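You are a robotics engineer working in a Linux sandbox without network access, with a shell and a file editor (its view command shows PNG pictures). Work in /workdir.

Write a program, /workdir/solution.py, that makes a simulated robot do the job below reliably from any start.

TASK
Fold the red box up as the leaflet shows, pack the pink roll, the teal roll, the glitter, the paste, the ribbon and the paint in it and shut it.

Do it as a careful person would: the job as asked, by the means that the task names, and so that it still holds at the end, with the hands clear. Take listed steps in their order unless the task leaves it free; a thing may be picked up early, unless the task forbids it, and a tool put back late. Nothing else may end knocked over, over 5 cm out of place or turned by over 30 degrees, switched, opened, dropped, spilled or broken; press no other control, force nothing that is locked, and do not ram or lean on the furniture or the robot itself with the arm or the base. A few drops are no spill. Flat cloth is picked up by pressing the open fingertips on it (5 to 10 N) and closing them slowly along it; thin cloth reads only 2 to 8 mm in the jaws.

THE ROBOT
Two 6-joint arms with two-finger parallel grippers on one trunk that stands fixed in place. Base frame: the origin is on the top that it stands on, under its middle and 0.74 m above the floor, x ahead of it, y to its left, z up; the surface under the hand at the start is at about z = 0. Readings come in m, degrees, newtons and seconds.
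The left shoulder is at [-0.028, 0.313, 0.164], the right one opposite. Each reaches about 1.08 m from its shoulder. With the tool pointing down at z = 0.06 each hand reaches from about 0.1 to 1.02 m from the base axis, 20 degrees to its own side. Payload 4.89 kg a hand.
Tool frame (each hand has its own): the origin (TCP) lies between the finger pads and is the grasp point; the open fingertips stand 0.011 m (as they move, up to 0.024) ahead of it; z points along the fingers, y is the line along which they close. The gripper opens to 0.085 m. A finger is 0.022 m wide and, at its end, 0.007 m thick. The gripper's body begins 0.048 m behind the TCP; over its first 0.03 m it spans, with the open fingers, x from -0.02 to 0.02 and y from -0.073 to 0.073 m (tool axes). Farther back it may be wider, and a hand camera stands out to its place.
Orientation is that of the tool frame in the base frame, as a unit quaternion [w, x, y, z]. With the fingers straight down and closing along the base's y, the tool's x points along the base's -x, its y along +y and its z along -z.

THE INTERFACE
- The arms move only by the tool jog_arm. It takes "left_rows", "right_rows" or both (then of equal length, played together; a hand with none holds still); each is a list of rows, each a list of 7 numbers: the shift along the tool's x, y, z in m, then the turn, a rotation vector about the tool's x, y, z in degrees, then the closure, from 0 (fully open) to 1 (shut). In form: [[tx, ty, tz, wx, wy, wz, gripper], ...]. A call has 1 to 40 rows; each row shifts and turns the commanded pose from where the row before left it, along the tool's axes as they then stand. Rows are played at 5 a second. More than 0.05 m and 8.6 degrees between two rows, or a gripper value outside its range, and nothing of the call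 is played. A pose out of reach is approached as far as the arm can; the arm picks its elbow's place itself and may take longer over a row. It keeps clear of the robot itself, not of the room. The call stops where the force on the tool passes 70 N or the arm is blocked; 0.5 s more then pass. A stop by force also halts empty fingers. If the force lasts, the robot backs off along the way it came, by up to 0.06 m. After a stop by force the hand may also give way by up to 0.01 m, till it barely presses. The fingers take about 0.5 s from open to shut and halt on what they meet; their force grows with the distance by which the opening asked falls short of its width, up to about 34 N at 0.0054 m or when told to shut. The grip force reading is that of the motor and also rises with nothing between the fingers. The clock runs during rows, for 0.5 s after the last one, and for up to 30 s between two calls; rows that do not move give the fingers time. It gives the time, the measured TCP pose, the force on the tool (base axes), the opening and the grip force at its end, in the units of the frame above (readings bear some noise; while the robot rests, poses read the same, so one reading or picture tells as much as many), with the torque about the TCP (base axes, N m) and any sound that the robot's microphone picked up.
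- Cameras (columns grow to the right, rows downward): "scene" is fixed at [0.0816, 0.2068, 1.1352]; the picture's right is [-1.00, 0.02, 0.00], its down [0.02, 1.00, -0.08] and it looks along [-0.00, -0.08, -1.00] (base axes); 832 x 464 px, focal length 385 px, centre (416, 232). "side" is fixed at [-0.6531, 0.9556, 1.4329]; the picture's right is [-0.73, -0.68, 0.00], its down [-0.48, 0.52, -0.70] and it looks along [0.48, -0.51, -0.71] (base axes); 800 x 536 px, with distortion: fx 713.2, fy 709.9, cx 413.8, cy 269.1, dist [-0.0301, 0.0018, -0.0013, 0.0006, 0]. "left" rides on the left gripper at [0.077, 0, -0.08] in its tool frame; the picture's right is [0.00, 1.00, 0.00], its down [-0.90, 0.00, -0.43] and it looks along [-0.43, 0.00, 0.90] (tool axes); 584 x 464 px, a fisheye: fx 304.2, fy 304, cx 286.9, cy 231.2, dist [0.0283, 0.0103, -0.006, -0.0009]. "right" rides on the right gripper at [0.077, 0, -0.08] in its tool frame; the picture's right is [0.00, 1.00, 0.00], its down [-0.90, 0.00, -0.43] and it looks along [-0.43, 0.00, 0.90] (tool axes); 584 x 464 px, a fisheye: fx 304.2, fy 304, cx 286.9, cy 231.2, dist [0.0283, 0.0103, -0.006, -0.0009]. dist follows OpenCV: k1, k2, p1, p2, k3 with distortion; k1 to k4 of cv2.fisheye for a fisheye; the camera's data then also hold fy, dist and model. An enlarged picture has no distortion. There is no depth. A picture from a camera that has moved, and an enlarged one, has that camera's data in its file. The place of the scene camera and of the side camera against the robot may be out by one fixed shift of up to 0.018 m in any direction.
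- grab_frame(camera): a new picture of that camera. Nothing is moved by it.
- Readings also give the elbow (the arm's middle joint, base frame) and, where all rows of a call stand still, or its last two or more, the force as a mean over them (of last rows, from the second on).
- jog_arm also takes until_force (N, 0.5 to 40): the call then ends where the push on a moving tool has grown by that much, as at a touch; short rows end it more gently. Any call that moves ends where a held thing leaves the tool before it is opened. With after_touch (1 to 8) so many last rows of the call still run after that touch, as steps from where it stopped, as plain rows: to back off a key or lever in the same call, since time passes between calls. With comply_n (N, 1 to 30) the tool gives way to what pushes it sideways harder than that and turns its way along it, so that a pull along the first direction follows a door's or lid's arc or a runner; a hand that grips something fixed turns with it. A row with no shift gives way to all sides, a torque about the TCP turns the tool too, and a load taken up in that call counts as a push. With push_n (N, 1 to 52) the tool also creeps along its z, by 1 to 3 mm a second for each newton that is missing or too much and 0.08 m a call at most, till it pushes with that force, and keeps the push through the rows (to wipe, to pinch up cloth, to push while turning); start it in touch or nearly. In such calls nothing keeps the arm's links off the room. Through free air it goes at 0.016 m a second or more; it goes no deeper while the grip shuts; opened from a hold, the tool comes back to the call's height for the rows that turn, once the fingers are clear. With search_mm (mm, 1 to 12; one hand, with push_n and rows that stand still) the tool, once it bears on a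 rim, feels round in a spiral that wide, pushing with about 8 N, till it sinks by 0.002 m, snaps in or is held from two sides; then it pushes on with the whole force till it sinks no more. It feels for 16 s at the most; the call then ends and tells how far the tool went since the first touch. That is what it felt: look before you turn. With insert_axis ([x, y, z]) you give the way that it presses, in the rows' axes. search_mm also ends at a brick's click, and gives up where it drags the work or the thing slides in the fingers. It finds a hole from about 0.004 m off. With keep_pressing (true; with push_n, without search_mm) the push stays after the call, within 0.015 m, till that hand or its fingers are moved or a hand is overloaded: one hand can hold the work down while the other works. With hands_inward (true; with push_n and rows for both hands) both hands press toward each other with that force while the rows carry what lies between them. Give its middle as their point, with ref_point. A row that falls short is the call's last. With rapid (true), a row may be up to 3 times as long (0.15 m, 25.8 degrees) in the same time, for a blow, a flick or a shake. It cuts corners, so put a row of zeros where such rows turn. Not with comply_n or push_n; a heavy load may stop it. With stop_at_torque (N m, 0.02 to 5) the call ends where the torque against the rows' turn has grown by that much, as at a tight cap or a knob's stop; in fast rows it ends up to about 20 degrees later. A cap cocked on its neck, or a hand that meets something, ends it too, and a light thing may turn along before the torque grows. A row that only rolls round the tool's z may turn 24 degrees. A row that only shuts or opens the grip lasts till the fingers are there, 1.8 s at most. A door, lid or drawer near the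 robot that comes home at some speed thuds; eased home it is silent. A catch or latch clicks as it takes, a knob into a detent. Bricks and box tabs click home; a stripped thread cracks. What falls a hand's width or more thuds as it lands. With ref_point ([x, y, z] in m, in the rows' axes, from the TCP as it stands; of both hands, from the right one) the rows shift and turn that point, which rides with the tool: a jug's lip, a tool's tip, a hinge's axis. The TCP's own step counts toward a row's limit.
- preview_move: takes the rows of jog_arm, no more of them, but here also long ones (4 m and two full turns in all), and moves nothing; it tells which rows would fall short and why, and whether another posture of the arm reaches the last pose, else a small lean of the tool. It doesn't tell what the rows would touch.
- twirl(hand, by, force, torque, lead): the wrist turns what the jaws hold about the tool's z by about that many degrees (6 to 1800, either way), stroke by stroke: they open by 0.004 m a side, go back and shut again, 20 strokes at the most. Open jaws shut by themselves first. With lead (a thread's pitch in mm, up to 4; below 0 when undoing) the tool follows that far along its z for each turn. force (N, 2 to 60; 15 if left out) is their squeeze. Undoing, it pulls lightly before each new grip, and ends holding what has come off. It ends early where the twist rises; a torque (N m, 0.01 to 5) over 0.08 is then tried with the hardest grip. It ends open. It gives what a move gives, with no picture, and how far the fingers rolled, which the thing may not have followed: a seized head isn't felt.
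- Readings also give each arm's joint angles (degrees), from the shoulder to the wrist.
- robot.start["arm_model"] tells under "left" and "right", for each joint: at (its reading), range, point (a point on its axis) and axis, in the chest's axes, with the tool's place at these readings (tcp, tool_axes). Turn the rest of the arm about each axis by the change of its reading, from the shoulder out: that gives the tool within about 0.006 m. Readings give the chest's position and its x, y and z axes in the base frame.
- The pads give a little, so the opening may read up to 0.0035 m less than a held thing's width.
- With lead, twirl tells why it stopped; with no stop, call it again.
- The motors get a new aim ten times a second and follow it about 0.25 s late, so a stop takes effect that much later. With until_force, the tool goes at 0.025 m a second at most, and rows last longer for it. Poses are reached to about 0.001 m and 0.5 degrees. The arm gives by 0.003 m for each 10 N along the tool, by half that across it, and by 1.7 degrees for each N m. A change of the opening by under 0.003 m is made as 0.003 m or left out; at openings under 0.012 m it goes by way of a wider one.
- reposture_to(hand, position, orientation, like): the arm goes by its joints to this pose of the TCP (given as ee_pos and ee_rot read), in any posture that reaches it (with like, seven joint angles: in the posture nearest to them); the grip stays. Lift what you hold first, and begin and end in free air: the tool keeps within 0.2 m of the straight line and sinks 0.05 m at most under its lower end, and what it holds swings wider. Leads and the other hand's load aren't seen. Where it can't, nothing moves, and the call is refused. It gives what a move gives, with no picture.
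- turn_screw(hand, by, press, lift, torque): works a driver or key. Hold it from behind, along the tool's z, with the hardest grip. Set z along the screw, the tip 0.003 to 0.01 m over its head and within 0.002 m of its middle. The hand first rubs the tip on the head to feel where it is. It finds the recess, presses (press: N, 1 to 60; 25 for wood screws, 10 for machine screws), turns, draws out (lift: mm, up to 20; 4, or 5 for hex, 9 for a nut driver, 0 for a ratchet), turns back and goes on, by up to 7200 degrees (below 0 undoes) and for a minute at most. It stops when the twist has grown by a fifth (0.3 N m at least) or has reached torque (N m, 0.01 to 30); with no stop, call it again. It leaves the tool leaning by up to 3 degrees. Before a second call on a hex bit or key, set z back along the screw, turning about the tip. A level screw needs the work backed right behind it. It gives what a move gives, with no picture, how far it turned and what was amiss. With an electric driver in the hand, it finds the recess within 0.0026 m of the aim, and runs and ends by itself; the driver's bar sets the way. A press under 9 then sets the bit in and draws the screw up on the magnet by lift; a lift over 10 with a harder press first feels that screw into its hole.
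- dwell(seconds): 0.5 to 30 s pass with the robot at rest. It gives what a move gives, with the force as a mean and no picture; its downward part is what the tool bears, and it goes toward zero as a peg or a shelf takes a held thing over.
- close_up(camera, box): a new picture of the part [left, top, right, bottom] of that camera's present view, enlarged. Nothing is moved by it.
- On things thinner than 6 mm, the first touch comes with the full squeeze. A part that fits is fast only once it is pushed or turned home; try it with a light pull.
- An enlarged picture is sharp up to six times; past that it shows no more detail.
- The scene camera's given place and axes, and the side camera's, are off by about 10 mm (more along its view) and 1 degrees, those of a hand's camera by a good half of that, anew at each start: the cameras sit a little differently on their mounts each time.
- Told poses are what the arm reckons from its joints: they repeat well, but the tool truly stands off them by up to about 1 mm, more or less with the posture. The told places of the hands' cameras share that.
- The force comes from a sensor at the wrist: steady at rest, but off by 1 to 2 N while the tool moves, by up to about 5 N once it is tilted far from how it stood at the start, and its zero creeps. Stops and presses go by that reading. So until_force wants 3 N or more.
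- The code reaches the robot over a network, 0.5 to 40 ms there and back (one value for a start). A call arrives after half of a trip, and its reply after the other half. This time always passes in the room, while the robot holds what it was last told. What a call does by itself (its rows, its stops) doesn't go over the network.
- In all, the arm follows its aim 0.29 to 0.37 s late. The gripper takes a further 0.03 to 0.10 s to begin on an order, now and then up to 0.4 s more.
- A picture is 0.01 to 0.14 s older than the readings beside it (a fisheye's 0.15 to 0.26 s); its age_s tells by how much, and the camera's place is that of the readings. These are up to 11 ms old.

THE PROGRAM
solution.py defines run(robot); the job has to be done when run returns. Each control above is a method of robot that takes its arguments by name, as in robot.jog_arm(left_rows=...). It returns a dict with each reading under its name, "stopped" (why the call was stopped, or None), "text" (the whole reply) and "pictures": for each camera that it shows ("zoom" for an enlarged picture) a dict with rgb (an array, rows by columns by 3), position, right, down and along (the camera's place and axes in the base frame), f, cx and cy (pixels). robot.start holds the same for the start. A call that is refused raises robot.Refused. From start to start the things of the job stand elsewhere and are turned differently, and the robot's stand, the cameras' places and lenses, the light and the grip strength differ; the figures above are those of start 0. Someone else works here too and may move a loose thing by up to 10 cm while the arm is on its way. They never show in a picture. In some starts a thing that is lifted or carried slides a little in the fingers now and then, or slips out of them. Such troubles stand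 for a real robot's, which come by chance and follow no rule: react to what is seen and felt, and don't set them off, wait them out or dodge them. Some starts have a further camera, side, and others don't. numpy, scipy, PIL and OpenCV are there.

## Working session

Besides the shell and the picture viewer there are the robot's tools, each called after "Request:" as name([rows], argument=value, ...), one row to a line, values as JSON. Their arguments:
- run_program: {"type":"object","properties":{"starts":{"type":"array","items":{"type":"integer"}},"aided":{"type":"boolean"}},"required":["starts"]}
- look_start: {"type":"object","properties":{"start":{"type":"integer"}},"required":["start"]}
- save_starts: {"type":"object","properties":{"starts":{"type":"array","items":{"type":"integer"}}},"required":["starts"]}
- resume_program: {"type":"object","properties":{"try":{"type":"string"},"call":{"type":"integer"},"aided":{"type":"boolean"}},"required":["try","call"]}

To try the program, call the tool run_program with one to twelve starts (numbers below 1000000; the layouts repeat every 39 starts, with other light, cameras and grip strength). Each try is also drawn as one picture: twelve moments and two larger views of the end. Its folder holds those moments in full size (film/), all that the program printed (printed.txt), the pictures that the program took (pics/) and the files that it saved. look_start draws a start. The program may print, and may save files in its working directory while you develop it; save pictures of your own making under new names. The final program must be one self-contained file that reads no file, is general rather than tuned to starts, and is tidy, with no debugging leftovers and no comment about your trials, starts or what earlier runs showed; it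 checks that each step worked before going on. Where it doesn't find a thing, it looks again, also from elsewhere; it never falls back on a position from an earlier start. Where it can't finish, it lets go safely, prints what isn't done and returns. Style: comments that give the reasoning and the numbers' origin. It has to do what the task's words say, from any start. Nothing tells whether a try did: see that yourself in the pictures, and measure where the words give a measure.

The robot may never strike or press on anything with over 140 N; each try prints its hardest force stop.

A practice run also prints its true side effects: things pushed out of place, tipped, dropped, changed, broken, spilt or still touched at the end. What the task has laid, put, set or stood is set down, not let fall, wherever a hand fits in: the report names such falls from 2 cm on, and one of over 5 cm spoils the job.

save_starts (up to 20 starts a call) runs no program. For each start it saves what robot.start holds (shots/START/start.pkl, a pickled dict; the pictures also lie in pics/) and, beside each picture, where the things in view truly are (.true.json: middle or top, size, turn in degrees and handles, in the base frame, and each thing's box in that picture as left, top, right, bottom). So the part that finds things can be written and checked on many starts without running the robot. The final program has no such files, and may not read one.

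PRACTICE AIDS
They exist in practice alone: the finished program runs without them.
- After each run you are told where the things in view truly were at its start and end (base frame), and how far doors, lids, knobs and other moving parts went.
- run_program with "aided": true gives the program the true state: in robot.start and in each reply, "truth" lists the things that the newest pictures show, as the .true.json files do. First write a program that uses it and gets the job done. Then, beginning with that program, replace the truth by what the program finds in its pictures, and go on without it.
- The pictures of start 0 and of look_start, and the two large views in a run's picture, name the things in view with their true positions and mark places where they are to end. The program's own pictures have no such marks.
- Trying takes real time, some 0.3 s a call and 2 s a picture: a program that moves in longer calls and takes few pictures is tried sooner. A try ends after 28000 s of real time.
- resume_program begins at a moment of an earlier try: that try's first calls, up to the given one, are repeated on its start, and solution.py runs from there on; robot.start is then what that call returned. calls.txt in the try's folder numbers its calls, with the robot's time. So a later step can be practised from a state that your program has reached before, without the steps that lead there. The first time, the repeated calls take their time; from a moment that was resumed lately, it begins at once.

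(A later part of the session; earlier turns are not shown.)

Request:
run_program(starts=[35,17,9,8], aided=true)

```text
start 35: the program ran to its end; ended at 249 s after 145 calls; force stops 1, the hardest at 70 N; side effects: kit box is still touched; kit box inner is still touched; picture: runs/038_start35/film.png
truly, at the start (base frame, m): red box middle [0.16, 0.096, 0.002], turned -93.0 degrees; roll middle [0.047, -0.147, 0.017], turned -88.0 degrees; red box inside top [0.162, 0.096, 0.003], turned -93.0 degrees; roll middle [0.049, -0.223, 0.017], turned -88.0 degrees; glitter middle [0.119, -0.145, 0.018], turned -88.0 degrees; paste middle [0.121, -0.221, 0.018], turned -88.0 degrees; ribbon middle [0.191, -0.142, 0.017], turned -88.0 degrees; paint middle [0.193, -0.218, 0.017], turned -88.0 degrees; red box right lid wing middle [0.347, -0.015, 0.002], turned to 0.0 degrees (shut 90.0, open 0.0); red box lid flap middle [0.436, 0.082, 0.002], turned to 0.0 degrees (shut 90.0, open 0.0); red box lid middle [0.349, 0.086, 0.002], turned to 0.0 degrees (shut 90.0, open 0.0); red box right back ear middle [0.251, -0.021, 0.002], turned to 0.0 degrees (shut 90.0, open 0.0); red box back wall middle [0.257, 0.091, 0.002], turned to -0.0 degrees (shut 90.0, open 0.0); red box left lid wing middle [0.358, 0.187, 0.002], turned to 0.0 degrees (shut 90.0, open 0.0); red box right side middle [0.154, -0.016, 0.002], turned to -0.0 degrees (shut 90.0, open 0.0); red box left back ear middle [0.263, 0.203, 0.002], turned to 0.0 degrees (shut 90.0, open 0.0)
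truly, at the end (base frame, m): red box middle [0.275, 0.049, 0.001], turned -98.0 degrees; roll middle [0.047, -0.147, 0.017], turned -88.0 degrees; red box inside top [0.277, 0.049, 0.003], turned -98.0 degrees; roll middle [0.049, -0.223, 0.017], turned -88.0 degrees; glitter middle [0.119, -0.145, 0.018], turned -88.0 degrees; paste middle [0.121, -0.221, 0.018], turned -88.0 degrees; ribbon middle [0.191, -0.142, 0.017], turned -88.0 degrees; paint middle [0.193, -0.218, 0.017], turned -88.0 degrees; red box wall top middle [0.206, 0.058, 0.055], turned to 56.9 degrees (shut 90.0, open 0.0); red box inner wall middle [0.221, 0.056, 0.035], turned to 93.7 degrees (shut 90.0, open 0.0); red box front wall middle [0.204, 0.059, 0.027], turned to 88.3 degrees (shut 90.0, open 0.0); red box left back ear middle [0.355, 0.099, 0.029], turned to 82.2 degrees (shut 90.0, open 0.0); red box left front ear middle [0.215, 0.117, 0.029], turned to 89.4 degrees (shut 90.0, open 0.0); red box back wall middle [0.372, 0.036, 0.002], turned to 0.2 degrees (shut 90.0, open 0.0); red box right front ear middle [0.2, 0.0, 0.029], turned to 89.4 degrees (shut 90.0, open 0.0); red box left side middle [0.287, 0.136, 0.027], turned to 86.5 degrees (shut 90.0, open 0.0)
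truly, parts that move: red box right lid wing turns from 90 (shut) to 0 (open) degrees: 0 at the start, 0 to 0.2 on the way, 0.2 at the end; red box lid flap turns from 90 (shut) to 0 (open) degrees: 0 at the start, 0 to 0.2 on the way, 0.2 at the end; red box lid turns from 90 (shut) to 0 (open) degrees: 0 at the start, -0.1 to 0 on the way, -0 at the end; red box right back ear turns from 90 (shut) to 0 (open) degrees: 0 at the start, -7.8 to 144.5 on the way, 81.7 at the end; red box back wall turns from 90 (shut) to 0 (open) degrees: -0 at the start, -0 to 0.2 on the way, 0.2 at the end; red box left lid wing turns from 90 (shut) to 0 (open) degrees: 0 at the start, 0 to 0 on the way, 0 at the end; red box right side turns from 90 (shut) to 0 (open) degrees: -0 at the start, -0 to 138.4 on the way, 77.1 at the end; red box left back ear turns from 90 (shut) to 0 (open) degrees: 0 at the start, -1 to 144.7 on the way, 82.2 at the end
left side: an arm was stopped: stopped in row 5 (left hand): the force on the tool passed its limit at 70 N (the readings are from after the stop); the commanded pose is now the measured one

start 17: the program ran to its end; ended at 234 s after 136 calls; force stops 0; side effects: kit box is still touched; kit box inner is still touched; picture: runs/038_start17/film.png
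truly, at the start (base frame, m): red box middle [0.15, 0.068, 0.002], turned -77.0 degrees; roll middle [0.051, -0.143, 0.017], turned -94.0 degrees; red box inside top [0.151, 0.068, 0.003], turned -77.0 degrees; roll middle [0.045, -0.218, 0.017], turned -94.0 degrees; glitter middle [0.123, -0.148, 0.018], turned -94.0 degrees; paste middle [0.117, -0.224, 0.018], turned -94.0 degrees; ribbon middle [0.195, -0.154, 0.017], turned -94.0 degrees; paint middle [0.189, -0.23, 0.017], turned -94.0 degrees; crimper leaflet middle [0.634, -0.15, 0.633], turned -90.0 degrees; red box right lid wing middle [0.36, 0.013, 0.002], turned to 0.0 degrees (shut 90.0, open 0.0); red box right back ear middle [0.269, -0.019, 0.002], turned to 0.0 degrees (shut 90.0, open 0.0); board of kit goods middle [0.12, -0.186, 0.004], turned -94.0 degrees; red box lid middle [0.334, 0.111, 0.002], turned to 0.0 degrees (shut 90.0, open 0.0); red box lid flap middle [0.419, 0.131, 0.002], turned to 0.0 degrees (shut 90.0, open 0.0); red box back wall middle [0.244, 0.09, 0.002], turned to -0.0 degrees (shut 90.0, open 0.0); red box right side middle [0.175, -0.041, 0.002], turned to -0.0 degrees (shut 90.0, open 0.0)
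truly, at the end (base frame, m): red box middle [0.272, 0.045, 0.001], turned -98.0 degrees; roll middle [0.051, -0.143, 0.017], turned -94.0 degrees; red box inside top [0.274, 0.045, 0.003], turned -98.0 degrees; roll middle [0.045, -0.218, 0.017], turned -94.0 degrees; glitter middle [0.123, -0.148, 0.018], turned -94.0 degrees; paste middle [0.117, -0.224, 0.018], turned -94.0 degrees; ribbon middle [0.195, -0.154, 0.017], turned -94.0 degrees; paint middle [0.189, -0.23, 0.017], turned -94.0 degrees; red box wall top middle [0.202, 0.055, 0.055], turned to 34.4 degrees (shut 90.0, open 0.0); red box inner wall middle [0.221, 0.052, 0.039], turned to 105.2 degrees (shut 90.0, open 0.0); red box front wall middle [0.201, 0.055, 0.027], turned to 88.8 degrees (shut 90.0, open 0.0); red box left back ear middle [0.352, 0.096, 0.03], turned to 81.1 degrees (shut 90.0, open 0.0); red box left front ear middle [0.212, 0.114, 0.03], turned to 89.4 degrees (shut 90.0, open 0.0); red box back wall middle [0.369, 0.032, 0.002], turned to 0.2 degrees (shut 90.0, open 0.0); red box right front ear middle [0.196, -0.005, 0.03], turned to 89.4 degrees (shut 90.0, open 0.0); red box left side middle [0.284, 0.134, 0.027], turned to 84.3 degrees (shut 90.0, open 0.0)
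truly, parts that move: red box right lid wing turns from 90 (shut) to 0 (open) degrees: 0 at the start, 0 to 0.1 on the way, 0.1 at the end; red box right back ear turns from 90 (shut) to 0 (open) degrees: 0 at the start, -11.8 to 144.3 on the way, 81.7 at the end; red box lid turns from 90 (shut) to 0 (open) degrees: 0 at the start, -0.1 to 0 on the way, -0.1 at the end; red box lid flap turns from 90 (shut) to 0 (open) degrees: 0 at the start, 0 to 0.2 on the way, 0.2 at the end; red box back wall turns from 90 (shut) to 0 (open) degrees: -0 at the start, -0 to 0.4 on the way, 0.2 at the end; red box right side turns from 90 (shut) to 0 (open) degrees: -0 at the start, -0 to 140.3 on the way, 77.7 at the end; red box left back ear turns from 90 (shut) to 0 (open) degrees: 0 at the start, -0.6 to 143 on the way, 81.1 at the end; red box left lid wing turns from 90 (shut) to 0 (open) degrees: 0 at the start, 0 to 0.3 on the way, 0.3 at the end

start 9: the program ran to its end; ended at 86 s after 51 calls; force stops 4, the hardest at 70 N; side effects: none; picture: runs/038_start9/film.png
truly, at the start (base frame, m): red box middle [0.18, 0.064, 0.002], turned -90.0 degrees; roll middle [0.077, -0.133, 0.017], turned -99.0 degrees; red box inside top [0.181, 0.064, 0.003], turned -90.0 degrees; roll middle [0.066, -0.209, 0.017], turned -99.0 degrees; glitter middle [0.149, -0.144, 0.018], turned -99.0 degrees; paste middle [0.137, -0.219, 0.018], turned -99.0 degrees; ribbon middle [0.22, -0.155, 0.017], turned -99.0 degrees; paint middle [0.208, -0.23, 0.017], turned -99.0 degrees; crimper leaflet middle [0.634, -0.15, 0.633], turned -90.0 degrees; red box right lid wing middle [0.371, -0.039, 0.002], turned to 0.0 degrees (shut 90.0, open 0.0); red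 box right back ear middle [0.276, -0.049, 0.002], turned to 0.0 degrees (shut 90.0, open 0.0); red box lid middle [0.369, 0.063, 0.002], turned to 0.0 degrees (shut 90.0, open 0.0); red box lid flap middle [0.456, 0.062, 0.002], turned to 0.0 degrees (shut 90.0, open 0.0); board of kit goods middle [0.143, -0.182, 0.004], turned -99.0 degrees; red box back wall middle [0.277, 0.063, 0.002], turned to -0.0 degrees (shut 90.0, open 0.0); red box right side middle [0.179, -0.048, 0.002], turned to -0.0 degrees (shut 90.0, open 0.0)
truly, at the end (base frame, m): red box middle [0.275, 0.048, 0.002], turned -98.0 degrees; roll middle [0.077, -0.133, 0.017], turned -99.0 degrees; red box inside top [0.277, 0.047, 0.003], turned -98.0 degrees; roll middle [0.066, -0.209, 0.017], turned -99.0 degrees; glitter middle [0.149, -0.144, 0.018], turned -99.0 degrees; paste middle [0.137, -0.219, 0.018], turned -99.0 degrees; ribbon middle [0.22, -0.155, 0.017], turned -99.0 degrees; paint middle [0.208, -0.23, 0.017], turned -99.0 degrees; red box right side middle [0.259, -0.063, 0.002], turned to 0.2 degrees (shut 90.0, open 0.0); red box front wall middle [0.179, 0.062, 0.002], turned to 0.0 degrees (shut 90.0, open 0.0); red box back wall middle [0.371, 0.034, 0.002], turned to 0.0 degrees (shut 90.0, open 0.0); red box right front ear middle [0.162, -0.049, 0.002], turned to 0.0 degrees (shut 90.0, open 0.0); red box wall top middle [0.15, 0.066, 0.002], turned to 0.0 degrees (shut 90.0, open 0.0); red box right back ear middle [0.355, -0.077, 0.002], turned to 0.2 degrees (shut 90.0, open 0.0); red box left side middle [0.291, 0.159, 0.002], turned to 0.4 degrees (shut 90.0, open 0.0); red box inner wall middle [0.122, 0.07, 0.002], turned to 0.0 degrees (shut 90.0, open 0.0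)
truly, parts that move: red box right lid wing turns from 90 (shut) to 0 (open) degrees: 0 at the start, 0 to 0.2 on the way, 0.2 at the end; red box right back ear turns from 90 (shut) to 0 (open) degrees: 0 at the start, 0 to 0.2 on the way, 0.2 at the end; red box lid turns from 90 (shut) to 0 (open) degrees: 0 at the start, -0.1 to 0 on the way, 0 at the end; red box lid flap turns from 90 (shut) to 0 (open) degrees: 0 at the start, 0 to 0.2 on the way, 0.2 at the end; red box back wall turns from 90 (shut) to 0 (open) degrees: -0 at the start, -0 to 0.1 on the way, 0 at the end; red box right side turns from 90 (shut) to 0 (open) degrees: -0 at the start, -0 to 0.2 on the way, 0.2 at the end; red box left back ear turns from 90 (shut) to 0 (open) degrees: 0 at the start, 0 to 0 on the way, 0 at the end; red box left lid wing turns from 90 (shut) to 0 (open) degrees: 0 at the start, 0 to 0 on the way, 0 at the end
left side: an arm was stopped: stopped in row 5 (left hand): the force on the tool passed its limit at 70 N (the readings are from after the stop); the commanded pose is now the measured one
left side: an arm was stopped: stopped in row 5 (left hand): the force on the tool passed its limit at 70 N (the readings are from after the stop); the commanded pose is now the measured one
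left side: an arm was stopped: stopped in row 5 (left hand): the force on the tool passed its limit at 70 N (the readings are from after the stop); the commanded pose is now the measured one
left side: an arm was stopped: stopped in row 5 (left hand): the force on the tool passed its limit at 70 N (the readings are from after the stop); the commanded pose is now the measured one
TROUBLE the left side does not stay folded

start 8: the program ran to its end; ended at 272 s after 158 calls; force stops 1, the hardest at 70 N; side effects: kit box is still touched; kit box inner is still touched; picture: runs/038_start8/film.png
truly, at the start (base frame, m): red box middle [0.183, 0.095, 0.002], turned -92.0 degrees; roll middle [0.07, -0.147, 0.017], turned -86.0 degrees; red box inside top [0.185, 0.095, 0.003], turned -92.0 degrees; roll middle [0.076, -0.222, 0.017], turned -86.0 degrees; glitter middle [0.142, -0.141, 0.018], turned -86.0 degrees; paste middle [0.148, -0.217, 0.018], turned -86.0 degrees; ribbon middle [0.214, -0.136, 0.017], turned -86.0 degrees; paint middle [0.22, -0.212, 0.017], turned -86.0 degrees; red box right lid wing middle [0.371, -0.013, 0.002], turned to 0.0 degrees (shut 90.0, open 0.0); red box lid middle [0.372, 0.088, 0.002], turned to 0.0 degrees (shut 90.0, open 0.0); red box lid flap middle [0.459, 0.084, 0.002], turned to 0.0 degrees (shut 90.0, open 0.0); red box right back ear middle [0.275, -0.021, 0.002], turned to 0.0 degrees (shut 90.0, open 0.0); red box back wall middle [0.28, 0.091, 0.002], turned to -0.0 degrees (shut 90.0, open 0.0); red box left lid wing middle [0.379, 0.189, 0.002], turned to 0.0 degrees (shut 90.0, open 0.0); crimper leaflet middle [0.634, -0.15, 0.633], turned -90.0 degrees; red box right side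 middle [0.179, -0.017, 0.002], turned to -0.0 degrees (shut 90.0, open 0.0)
truly, at the end (base frame, m): red box middle [0.278, 0.048, 0.001], turned -98.0 degrees; roll middle [0.07, -0.147, 0.017], turned -86.0 degrees; red box inside top [0.279, 0.048, 0.003], turned -98.0 degrees; roll middle [0.076, -0.222, 0.017], turned -86.0 degrees; glitter middle [0.142, -0.141, 0.018], turned -86.0 degrees; paste middle [0.148, -0.217, 0.018], turned -86.0 degrees; ribbon middle [0.214, -0.136, 0.017], turned -86.0 degrees; paint middle [0.22, -0.212, 0.017], turned -86.0 degrees; red box wall top middle [0.208, 0.058, 0.055], turned to 48.4 degrees (shut 90.0, open 0.0); red box inner wall middle [0.224, 0.055, 0.036], turned to 99.2 degrees (shut 90.0, open 0.0); red box front wall middle [0.206, 0.058, 0.027], turned to 88.5 degrees (shut 90.0, open 0.0); red box left back ear middle [0.359, 0.097, 0.029], turned to 78.6 degrees (shut 90.0, open 0.0); red box left front ear middle [0.218, 0.116, 0.029], turned to 89.4 degrees (shut 90.0, open 0.0); red box back wall middle [0.374, 0.034, 0.002], turned to 0.2 degrees (shut 90.0, open 0.0); red box right front ear middle [0.202, -0.001, 0.029], turned to 89.4 degrees (shut 90.0, open 0.0); red box left side middle [0.29, 0.135, 0.027], turned to 85.8 degrees (shut 90.0, open 0.0)
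truly, parts that move: red box right lid wing turns from 90 (shut) to 0 (open) degrees: 0 at the start, 0 to 0.2 on the way, 0.2 at the end; red box lid turns from 90 (shut) to 0 (open) degrees: 0 at the start, -0.2 to 0 on the way, -0.2 at the end; red box lid flap turns from 90 (shut) to 0 (open) degrees: 0 at the start, 0 to 0.2 on the way, 0.2 at the end; red box right back ear turns from 90 (shut) to 0 (open) degrees: 0 at the start, -10.8 to 142.2 on the way, 80.5 at the end; red box back wall turns from 90 (shut) to 0 (open) degrees: -0 at the start, -0 to 0.3 on the way, 0.2 at the end; red box left lid wing turns from 90 (shut) to 0 (open) degrees: 0 at the start, 0 to 0 on the way, 0 at the end; red box right side turns from 90 (shut) to 0 (open) degrees: -0 at the start, -0 to 139.8 on the way, 78.2 at the end; red box left back ear turns from 90 (shut) to 0 (open) degrees: 0 at the start, -3.8 to 139.1 on the way, 78.6 at the end
left side: an arm was stopped: stopped in row 5 (left hand): the force on the tool passed its limit at 70 N (the readings are from after the stop); the commanded pose is now the measured one
```

```bash
cd /workdir; grep -B3 STOP runs/038_start9/log.txt runs/038_start35/log.txt runs/038_start8/log.txt -h| cut -c1-125; echo; grep swing_up runs/038_start17/log.txt runs/038_start35/log.txt -h | cut -c1-120; tail -38 runs/038_start35/log.txt | cut -c1-100
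```

```text
  #16 LOOK fold_side:712 ok 255 0.02 274.7 46.6 -8.3 [274 47 -8] 
#17 30s press:633 l(-55.0 152.6 5.1) F(0.2 0.4 0.4) w0.0 | r(-35.4 -55.5 6.4) F(-5.8 -4.2 29.4) w0.0  
#18 31s fold_side:712 l(-55.0 152.6 5.1) F(0.6 0.6 0.4) w0.0 | r(-35.4 -55.5 6.3) F(-3.7 -6.1 29.6) w0.0  
#19 33s swing_up:684 l(-54.8 152.5 0.8) F(1.1 0.4 1.5) w0.0 | r(-35.3 -55.3 6.9) F(-0.2 1.1 1.5) w0.0  STOP stopped in row 5 
--
  #25 LOOK fold_side:712 ok 244 0.02 274.8 46.9 -8.3 [274 47 -8] Ls=0[0]
#26 46s press:633 l(-55.3 152.7 5.8) F(0.8 1.2 0.5) w0.0 | r(-35.4 -55.1 6.6) F(-6.2 -4.8 31.6) w0.0  
#27 47s fold_side:712 l(-55.3 152.7 5.8) F(0.4 1.2 0.3) w0.0 | r(-35.4 -55.1 6.5) F(-4.1 -6.5 31.9) w0.0  
#28 48s swing_up:684 l(-55.1 152.5 1.1) F(1.1 1.2 0.9) w0.0 | r(-35.4 -55.0 7.0) F(-0.9 0.2 2.7) w0.0  STOP stopped in row 5 
--
  #34 LOOK fold_side:712 ok 250 0.01 275.1 47.2 -8.3 [275 48 -8] Ls=0[0]
#35 61s press:633 l(-55.1 152.7 5.4) F(0.2 0.8 0.1) w0.0 | r(-34.5 -55.4 6.4) F(-5.7 -4.9 32.7) w0.0  
#36 62s fold_side:712 l(-55.1 152.7 5.4) F(0.1 1.0 0.3) w0.0 | r(-34.5 -55.5 6.4) F(-3.2 -6.5 32.2) w0.0  
#37 64s swing_up:684 l(-54.8 152.4 0.8) F(0.6 0.2 0.1) w0.0 | r(-34.5 -55.4 6.9) F(0.1 0.2 2.7) w0.0  STOP stopped in row 5 (
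--
  #43 LOOK fold_side:712 ok 250 0.02 275.2 46.9 -8.3 [275 48 -8] Ls=0[0]
#44 77s press:633 l(-55.7 152.5 5.3) F(0.8 0.3 0.3) w0.0 | r(-35.0 -54.8 6.7) F(-6.5 -5.2 32.3) w0.0  
#45 78s fold_side:712 l(-55.6 152.5 5.3) F(0.4 0.5 0.1) w0.0 | r(-35.1 -54.8 6.6) F(-4.2 -7.0 32.4) w0.0  
#46 79s swing_up:684 l(-55.2 152.3 1.2) F(0.2 0.7 -0.1) w0.0 | r(-35.0 -54.8 6.9) F(-1.0 -0.9 3.9) w0.0  STOP stopped in row 
--
  #16 LOOK fold_side:712 ok 246 0.02 270.9 49.0 -7.4 [271 48 -7] 
#17 32s press:633 l(-56.0 151.6 4.9) F(-0.2 -0.2 -0.2) w0.0 | r(-35.2 -55.4 6.1) F(-5.3 -4.8 26.5) w0.0  
#18 33s fold_side:712 l(-56.0 151.6 4.9) F(0.0 -0.3 0.0) w0.0 | r(-35.2 -55.3 6.1) F(-2.3 -7.5 27.0) w0.0  
#19 34s swing_up:684 l(-55.2 151.9 0.4) F(-0.1 -0.5 -0.4) w0.0 | r(-34.9 -55.1 6.6) F(-0.0 -0.4 4.0) w0.0  STOP stopped in ro
--
#18 33s press:633 l(-55.9 152.8 5.0) F(-0.1 0.3 -0.1) w0.0 | r(-35.0 -54.9 5.6) F(-4.4 -4.9 24.3) w0.0  
#19 34s press:640 l(-55.9 152.8 5.0) F(-0.4 0.1 -0.2) w0.0 | r(-34.9 -54.9 5.5) F(-6.0 -5.9 32.7) w0.0  
#20 35s fold_side:712 l(-55.9 152.8 5.0) F(-0.2 0.3 -0.2) w0.0 | r(-34.9 -54.9 5.5) F(-3.9 -4.3 32.3) w0.0  
#21 36s swing_up:684 l(-55.6 152.0 1.1) F(-0.1 0.2 0.6) w0.0 | r(-34.9 -54.9 6.1) F(-0.5 -1.0 3.6) w0.0  STOP stopped in row 

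#19 34s swing_up:684 l(-55.5 152.4 0.4) F(-2.2 0.5 6.5) w0.0 | r(-34.8 -55.3 5.7) F(-2.2 -5.6 30.3) w0.0  
#20 36s swing_up:691 l(-55.0 149.2 0.5) F(1.3 7.2 1.0) w0.0 | r(-34.8 -55.3 5.7) F(-1.9 -5.3 30.4) w0.0  
#21 38s swing_up:694 l(-55.0 149.1 0.5) F(-1.4 15.1 5.6) w0.0 | r(-34.7 -55.3 5.7) F(-2.1 -5.6 30.5) w0.0  
#22 40s swing_up:695 l(-54.7 126.2 42.2) F(-0.4 8.7 6.7) w0.0 | r(-34.8 -55.4 5.7) F(-2.0 -5.9 30.2) w0.0  
#34 64s swing_up:684 l(45.1 39.5 5.3) F(-1.0 5.6 27.1) w0.0 | r(52.7 -152.6 0.0) F(-1.1 -1.6 6.0) w0.0  
#35 66s swing_up:691 l(45.1 39.4 5.3) F(-0.5 5.7 27.0) w0.0 | r(52.2 -147.8 0.1) F(0.7 -4.1 3.7) w0.0  
#36 68s swing_up:694 l(45.1 39.4 5.3) F(-0.8 5.5 26.9) w0.0 | r(52.2 -147.8 0.2) F(-0.6 -11.3 5.7) w0.0  
#37 69s swing_up:694 l(45.1 39.5 5.3) F(-0.9 5.8 26.5) w0.0 | r(52.3 -147.7 0.2) F(-0.9 -14.9 6.2) w0.0  
#38 72s swing_up:695 l(45.2 39.6 5.3) F(-0.8 6.0 27.0) w0.0 | r(52.3 -124.3 40.1) F(1.2 -6.2 2.7) w0.0  
#94 178s swing_up:684 l(-192.3 30.0 0.4) F(-1.4 1.5 6.3) w0.0 | r(35.2 25.1 6.2) F(0.6 -1.0 24.7) w0.0  
#95 180s swing_up:691 l(-190.8 30.1 0.5) F(-13.4 -0.5 5.0) w0.0 | r(35.5 25.2 6.2) F(1.7 -0.8 24.5) w0.0  
#96 182s swing_up:695 l(-175.7 30.4 36.8) F(-11.3 1.1 5.8) w0.0 | r(36.5 25.1 6.1) F(4.4 -0.7 24.0) w0.0  
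#19 34s swing_up:684 l(-55.2 151.9 0.4) F(-0.1 -0.5 -0.4) w0.0 | r(-34.9 -55.1 6.6) F(-0.0 -0.4 4.0) w0.0  STOP stopped 
#28 50s swing_up:684 l(-54.9 151.9 0.4) F(-1.6 0.2 5.8) w0.0 | r(-35.2 -55.0 5.7) F(-3.3 -4.4 28.9) w0.0  
#29 52s swing_up:691 l(-55.3 147.5 0.5) F(-0.3 5.6 0.9) w0.0 | r(-35.2 -54.9 5.7) F(-3.2 -4.2 29.2) w0.0  
#30 53s swing_up:694 l(-55.2 147.4 0.5) F(-1.4 10.6 1.8) w0.0 | r(-35.2 -55.0 5.7) F(-3.0 -4.3 29.2) w0.0  
#31 54s swing_up:694 l(-55.3 147.3 0.5) F(-3.2 14.6 5.5) w0.0 | r(-35.2 -55.0 5.7) F(-3.1 -4.4 29.0) w0.0  
#32 57s swing_up:695 l(-54.9 123.3 40.7) F(-0.7 5.6 2.9) w0.0 | r(-35.1 -55.1 5.6) F(-2.2 -7.5 29.9) w0.0  
#44 81s swing_up:684 l(45.1 39.3 5.3) F(-2.8 3.1 28.5) w0.0 | r(51.8 -152.7 0.2) F(-1.7 -1.6 7.9) w0.0  
#45 83s swing_up:691 l(45.1 39.3 5.3) F(-2.7 3.0 28.3) w0.0 | r(52.3 -149.6 0.4) F(0.8 -11.1 4.8) w0.0  
#46 84s swing_up:694 l(45.1 39.4 5.3) F(-2.5 3.2 28.6) w0.0 | r(52.3 -149.5 0.4) F(2.2 -14.4 5.1) w0.0  
#47 87s swing_up:695 l(45.2 39.8 5.3) F(-3.0 4.4 29.0) w0.0 | r(52.4 -126.4 42.5) F(-0.3 -5.4 3.6) w0.0  
#103 191s swing_up:684 l(-192.7 30.2 0.5) F(-0.8 0.2 5.2) w0.0 | r(35.2 25.8 6.2) F(-1.5 -2.5 25.3) w0.0  
#104 193s swing_up:691 l(-190.7 30.7 0.4) F(-11.8 -0.1 6.3) w0.0 | r(35.4 25.9 6.2) F(-0.9 -2.6 24.9) w0.0  
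#105 196s swing_up:695 l(-175.4 31.0 37.1) F(-11.6 2.1 5.4) w0.0 | r(36.7 26.3 6.1) F(2.6 -1.9 24.0) w0.0  
  #108 LOOK raise_front:775 gauge Ls=78[79] Rs=77[80] Rb=80[82] Lb=80[82] Rf=80 Lf=80[78] T=14[7] I=
#109 203s raise_front:776 l(-192.4 30.5 8.1) F(0.0 -0.1 0.1) w0.0 | r(36.7 26.4 6.1) F(3.8 -1.0 23.7
#110 208s carry_up:702 l(-127.3 30.6 79.7) F(-2.4 -0.3 0.4) w0.0 | r(36.7 26.4 6.1) F(3.7 -1.0 23.6)
#111 210s raise_front:778 l(-74.3 29.9 76.0) F(-1.6 0.3 0.9) w0.0 | r(36.7 26.4 6.1) F(3.8 -0.9 23.5
#112 213s raise_front:779 l(-74.4 29.8 76.0) F(-1.8 0.1 0.8) w0.0 | r(36.6 26.4 6.1) F(3.7 -0.9 23.5
#113 215s raise_front:780 l(-152.5 30.1 119.1) F(0.2 -0.7 -0.7) w0.0 | r(36.6 26.4 6.1) F(3.6 -1.0 2
  #114 LOOK raise_front:781 gauge Ls=78[76] Rs=77[77] Rb=80[82] Lb=80[82] Rf=80 Lf=80[78] F=50 T=14[
#115 220s roll:1043 l(-105.2 5.5 78.9) F(-0.9 -0.3 0.4) w0.0 | r(36.5 26.3 6.1) F(3.3 -1.0 23.8) w0.
     #116 TRUE [275 49 -8] Ls=74 Rb=82 Lb=82 Lf=82 F=67 T=11 I=11
#117 222s steps:1042 l(-77.5 5.2 89.3) F(-0.7 -0.5 0.3) w0.0 | r(36.5 26.4 6.1) F(3.1 -0.8 23.9) w0.
     #118 TRUE [275 49 -8] Ls=74 Rb=82 Lb=82 Lf=87 F=83 T=12 I=11
#119 224s steps:1042 l(-65.0 4.9 86.9) F(-1.7 0.4 0.1) w0.0 | r(36.5 26.4 6.1) F(3.2 -1.1 23.6) w0.0
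     #120 TRUE [275 49 -8] Ls=74 Rb=82 Lb=82 Lf=90 F=89 T=13 I=13
#121 226s steps:1042 l(-52.8 5.0 81.6) F(-2.2 -0.8 1.4) w0.0 | r(36.5 26.4 6.1) F(3.2 -1.2 23.8) w0.
     #122 TRUE [275 49 -8] Ls=74 Rb=82 Lb=82 Lf=100 F=93 T=19 I=18
#123 227s steps:1042 l(-43.8 4.8 73.3) F(-1.2 -2.7 5.5) w0.0 | r(36.4 26.4 6.1) F(3.1 -1.1 23.7) w0.
     #124 TRUE [275 49 -8] Ls=74 Lb=82 Rf=108 Lf=108 F=95 T=30 I=22
#125 229s steps:1042 l(-38.7 4.7 65.1) F(-5.9 0.9 16.0) w0.0 | r(36.4 26.4 6.1) F(3.0 -0.9 23.7) w0.
     #126 TRUE [275 49 -8] Ls=76 Lb=82 Rf=112 Lf=112 F=95 T=35 I=34
#127 230s steps:1042 l(-37.9 4.6 62.3) F(-11.7 4.8 37.6) w0.0 | r(36.5 26.4 6.1) F(3.2 -0.9 23.3) w0
     #128 TRUE [275 49 -8] Ls=77 Lb=82 Rf=113 Lf=113 F=95 T=32 I=43
#129 232s steps:1042 l(-37.7 4.8 59.9) F(-11.9 7.3 58.2) w0.0 | r(36.5 26.3 6.1) F(3.3 -0.6 22.5) w0
     #130 TRUE [275 49 -8] Ls=78 Lb=82 Rf=114 Lf=114 F=95 T=34 I=48
#131 235s roll:1045 l(-38.2 4.4 56.9) F(-11.0 3.8 47.1) w0.0 | r(36.6 26.3 6.1) F(3.8 -1.2 23.1) w0.
#132 237s steps:1042 l(-38.9 4.5 57.3) F(3.9 0.2 16.2) w0.0 | r(36.5 26.3 6.1) F(3.6 -1.2 23.6) w0.0
     #133 TRUE [276 49 -8] Ls=82 Lb=82 Rf=116 Lf=115 F=93 T=43 I=47
#134 238s steps:1042 l(-56.9 4.6 62.8) F(0.7 -2.2 3.7) w0.0 | r(36.5 26.3 6.1) F(3.2 -1.4 23.6) w0.0
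     #135 TRUE [275 49 -8] Ls=80 Lb=82 Rf=86 Lf=86 F=75 T=46 I=48
#136 242s steps:1042 l(-79.6 4.7 61.3) F(1.0 -1.8 4.3) w46.4 | r(36.5 26.3 6.1) F(3.3 -1.0 23.8) w0.
     #137 TRUE [275 49 -8] Ls=79 Lb=82 Rf=86 Lf=86 F=77 T=45 I=46
#138 243s steps:1042 l(-79.8 4.9 52.3) F(0.7 -1.6 5.3) w50.5 | r(36.4 26.3 6.1) F(3.0 -1.1 23.7) w0.
     #139 TRUE [275 49 -8] Ls=79 Lb=82 Rf=86 Lf=86 F=77 T=45 I=45
#140 245s steps:1042 l(-56.7 5.0 47.1) F(-2.3 1.1 12.8) w40.3 | r(36.4 26.3 6.1) F(3.0 -0.9 23.7) w0
     #141 TRUE [275 49 -8] Ls=83 Lb=82 Rf=106 Lf=108 F=92 T=44 I=50
#142 248s steps:1042 l(-54.7 4.8 47.2) F(7.9 5.0 36.5) w38.3 | r(36.3 26.3 6.1) F(2.8 -1.0 23.6) w0.
     #143 TRUE [275 49 -8] Ls=84 Lb=82 Rf=103 Lf=105 F=92 T=33 I=71
#144 249s steps:1042 l(-59.3 5.2 24.9) F(1.4 -0.2 3.6) w29.3 | r(36.3 26.3 6.1) F(2.7 -1.5 24.1) w0.
     #145 TRUE [275 49 -8] Ls=86 Lb=82 Rf=89 Lf=89 F=88 T=57 I=94
```

```bash
cd /workdir; diff runs/037_start9/solution.py runs/038_start9/solution.py | cut -c1-150 | head -70; for r in 036 037 038; do for s in 9 8 35 17; do grep -m1 swing_up runs/${r}_start$s/log.txt | cut -c1-75; done; done; grep -m1 -A3 "^19 " runs/038_start9/calls.txt
```

```text
234a235,245
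>     def rims(self, shape, panel):
>         """Score for a panel that stands before red: its cut edge should show there as a line that is not red."""
>         frame, eye = frames(shape), self.eye()
>         pick = EDGE_CUT & (EDGE_OF == NAMES.index(panel))
>         rot, points = frame[0][NAMES.index(panel)], place(frame, EDGE_OF[pick], EDGE_AT[pick])
>         seen = ((unit(eye - points) * (EDGE_OUT[pick] @ rot.T)).sum(1) > 0.4) & self.inside(self.project(points))
>         points = points[seen & (first_hit(frame, eye, points, EDGE_OF[pick], 1) > 0.98)]
>         uv = self.project(points[:, None] + vec(-6, -1.5, 0, 1.5, 6)[:, None] * rot[:, 2])
>         red = self.sample(self.red, uv) > 0.33 * self.sample(self.light, uv)
>         return (red[:, 0] & red[:, 4] & ~red[:, 2]).sum() - red.all(1).sum()
> 
258c269,270
<         return np.concatenate([v.misses(frame, m) for v, m in zip(views, matches)] + [0.5 * (x - prior) / sigma])
---
>         miss = np.concatenate([v.misses(frame, m) for v, m in zip(views, matches)]) / slack
>         return np.r_[slack * np.sign(miss) * np.sqrt(np.log1p(miss ** 2)), 0.5 * (x - prior) / sigma]      # Cauchy loss
262,263c274,275
<         matches = [v.match(shape, reach) for v in views]
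<         x = least_squares(residuals, x, loss='cauchy', f_scale=max(0.5, reach / 4), x_scale=sigma, max_nfev=8).x
---
>         matches, slack = [v.match(shape, reach) for v in views], max(0.5, reach / 4)
>         x = least_squares(residuals, x, x_scale=sigma, max_nfev=8).x
272c284
<                key=lambda s: sum(len(v.match(s, 4)[0]) - v.clashes(s).sum() for v in views))
---
>                key=lambda s: sum(len(v.match(s, 4)[0]) - v.clashes(s).sum() + 2 * v.rims(s, name) for v in views))
460a473
> EAR_ANGLES = (*range(92, 70, -4), *range(48, -20, -12))
529c542
<         spread = {n: 10 if n in unknown else 3 for n in NAMES
---
>         spread = {n: 10 if n in unknown else 2 for n in NAMES
545a559,563
>     def gauge(self, hand, crease, angles):
>         """While the box is held down, only the crease that was worked on needs a look."""
>         views = [self.view(hand)]
>         self.shape = fit(views, scan(views, self.shape, crease, angles), {crease: 10})[0]
> 
575c593
<                 self.survey({crease: (80, 0) if crease.endswith('ear') else range(0, 95, 4)})
---
>                 self.survey({crease: EAR_ANGLES if crease.endswith('ear') else range(0, 95, 4)})
671c689
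<         z += (weight - 3) / 3.2      # 3 N keep the tip on the table and still let it slide
---
>         z += (weight - 1) / 3.5      # barely on the table: under more than 6 N the tip would judder as it slides
707c725
<         self.look(unknown={name: range(0, 100, 5), f'{hand} front ear': range(0, -45, -5), f'{hand} back ear': range(0, -45, -5)})
---
>         self.look(unknown={name: range(0, 100, 5), f'{hand} front ear': range(0, -45, -10), f'{hand} back ear': range(0, -45, -10)})
738c756
<         self.look(unknown={name: (80, *range(50, -45, -10))})
---
>         self.look(unknown={name: EAR_ANGLES})
757c775
<             self.look(['left'], {'wall top': range(0, 40, 2)})
---
>             self.gauge('left', 'wall top', range(0, 40, 3))
763,764c781
<         self.shape['inner wall'] = 5
<         self.look(['left'], {'front wall': range(0, 80, 4), 'inner wall': range(0, 40, 8)})
---
>         self.gauge('left', 'front wall', range(0, 80, 3))
967c984
<     if _sys._getframe(1).f_code.co_name not in('look','<listcomp>','survey','calibrate'): log('  #%d SEE'%_CALLS[0],hand,' '.join('%s=%.0f'%(k,_TRUT
---
>     if _sys._getframe(1).f_code.co_name not in('gauge','look','<listcomp>','survey','calibrate'): log('  #%d SEE'%_CALLS[0],hand,' '.join('%s=%.0f'%
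980a998,1003
> _gauge0=Tray.gauge
#19 33s swing_up:665 l(-55.3 151.7 0.7) F(-1.3 1.6 6.3) w0.0 | r(-35.3 -55.
#21 36s swing_up:665 l(-55.7 152.3 0.7) F(-2.7 1.6 6.9) w0.0 | r(-34.9 -54.
#19 34s swing_up:665 l(-55.4 152.1 0.4) F(-2.4 0.3 8.2) w0.0 | r(-35.4 -55.
#27 42s swing_up:665 l(-54.6 152.0 0.2) F(-1.2 -0.3 3.7) w0.0 | r(-35.8 -55
#19 33s swing_up:666 l(-55.2 152.2 0.6) F(-1.4 0.9 9.6) w0.0 | r(-34.9 -56.
#21 36s swing_up:666 l(-56.4 152.2 1.0) F(-2.2 1.2 7.5) w0.0 | r(-34.8 -54.
#19 34s swing_up:666 l(-55.1 152.2 0.2) F(-2.8 1.0 8.9) w0.0 | r(-34.9 -54.
#19 34s swing_up:666 l(-55.1 152.2 0.5) F(-2.1 0.9 6.3) w0.0 | r(-35.0 -55.
#19 33s swing_up:684 l(-54.8 152.5 0.8) F(1.1 0.4 1.5) w0.0 | r(-35.3 -55.3
#21 36s swing_up:684 l(-55.6 152.0 1.1) F(-0.1 0.2 0.6) w0.0 | r(-34.9 -54.
#19 34s swing_up:684 l(-55.2 151.9 0.4) F(-0.1 -0.5 -0.4) w0.0 | r(-34.9 -5
#19 34s swing_up:684 l(-55.5 152.4 0.4) F(-2.2 0.5 6.5) w0.0 | r(-34.8 -55.
19 32.6 s jog_arm
20 35.5 s jog_arm
21 38.4 s jog_arm
22 38.5 s grab_frame
```

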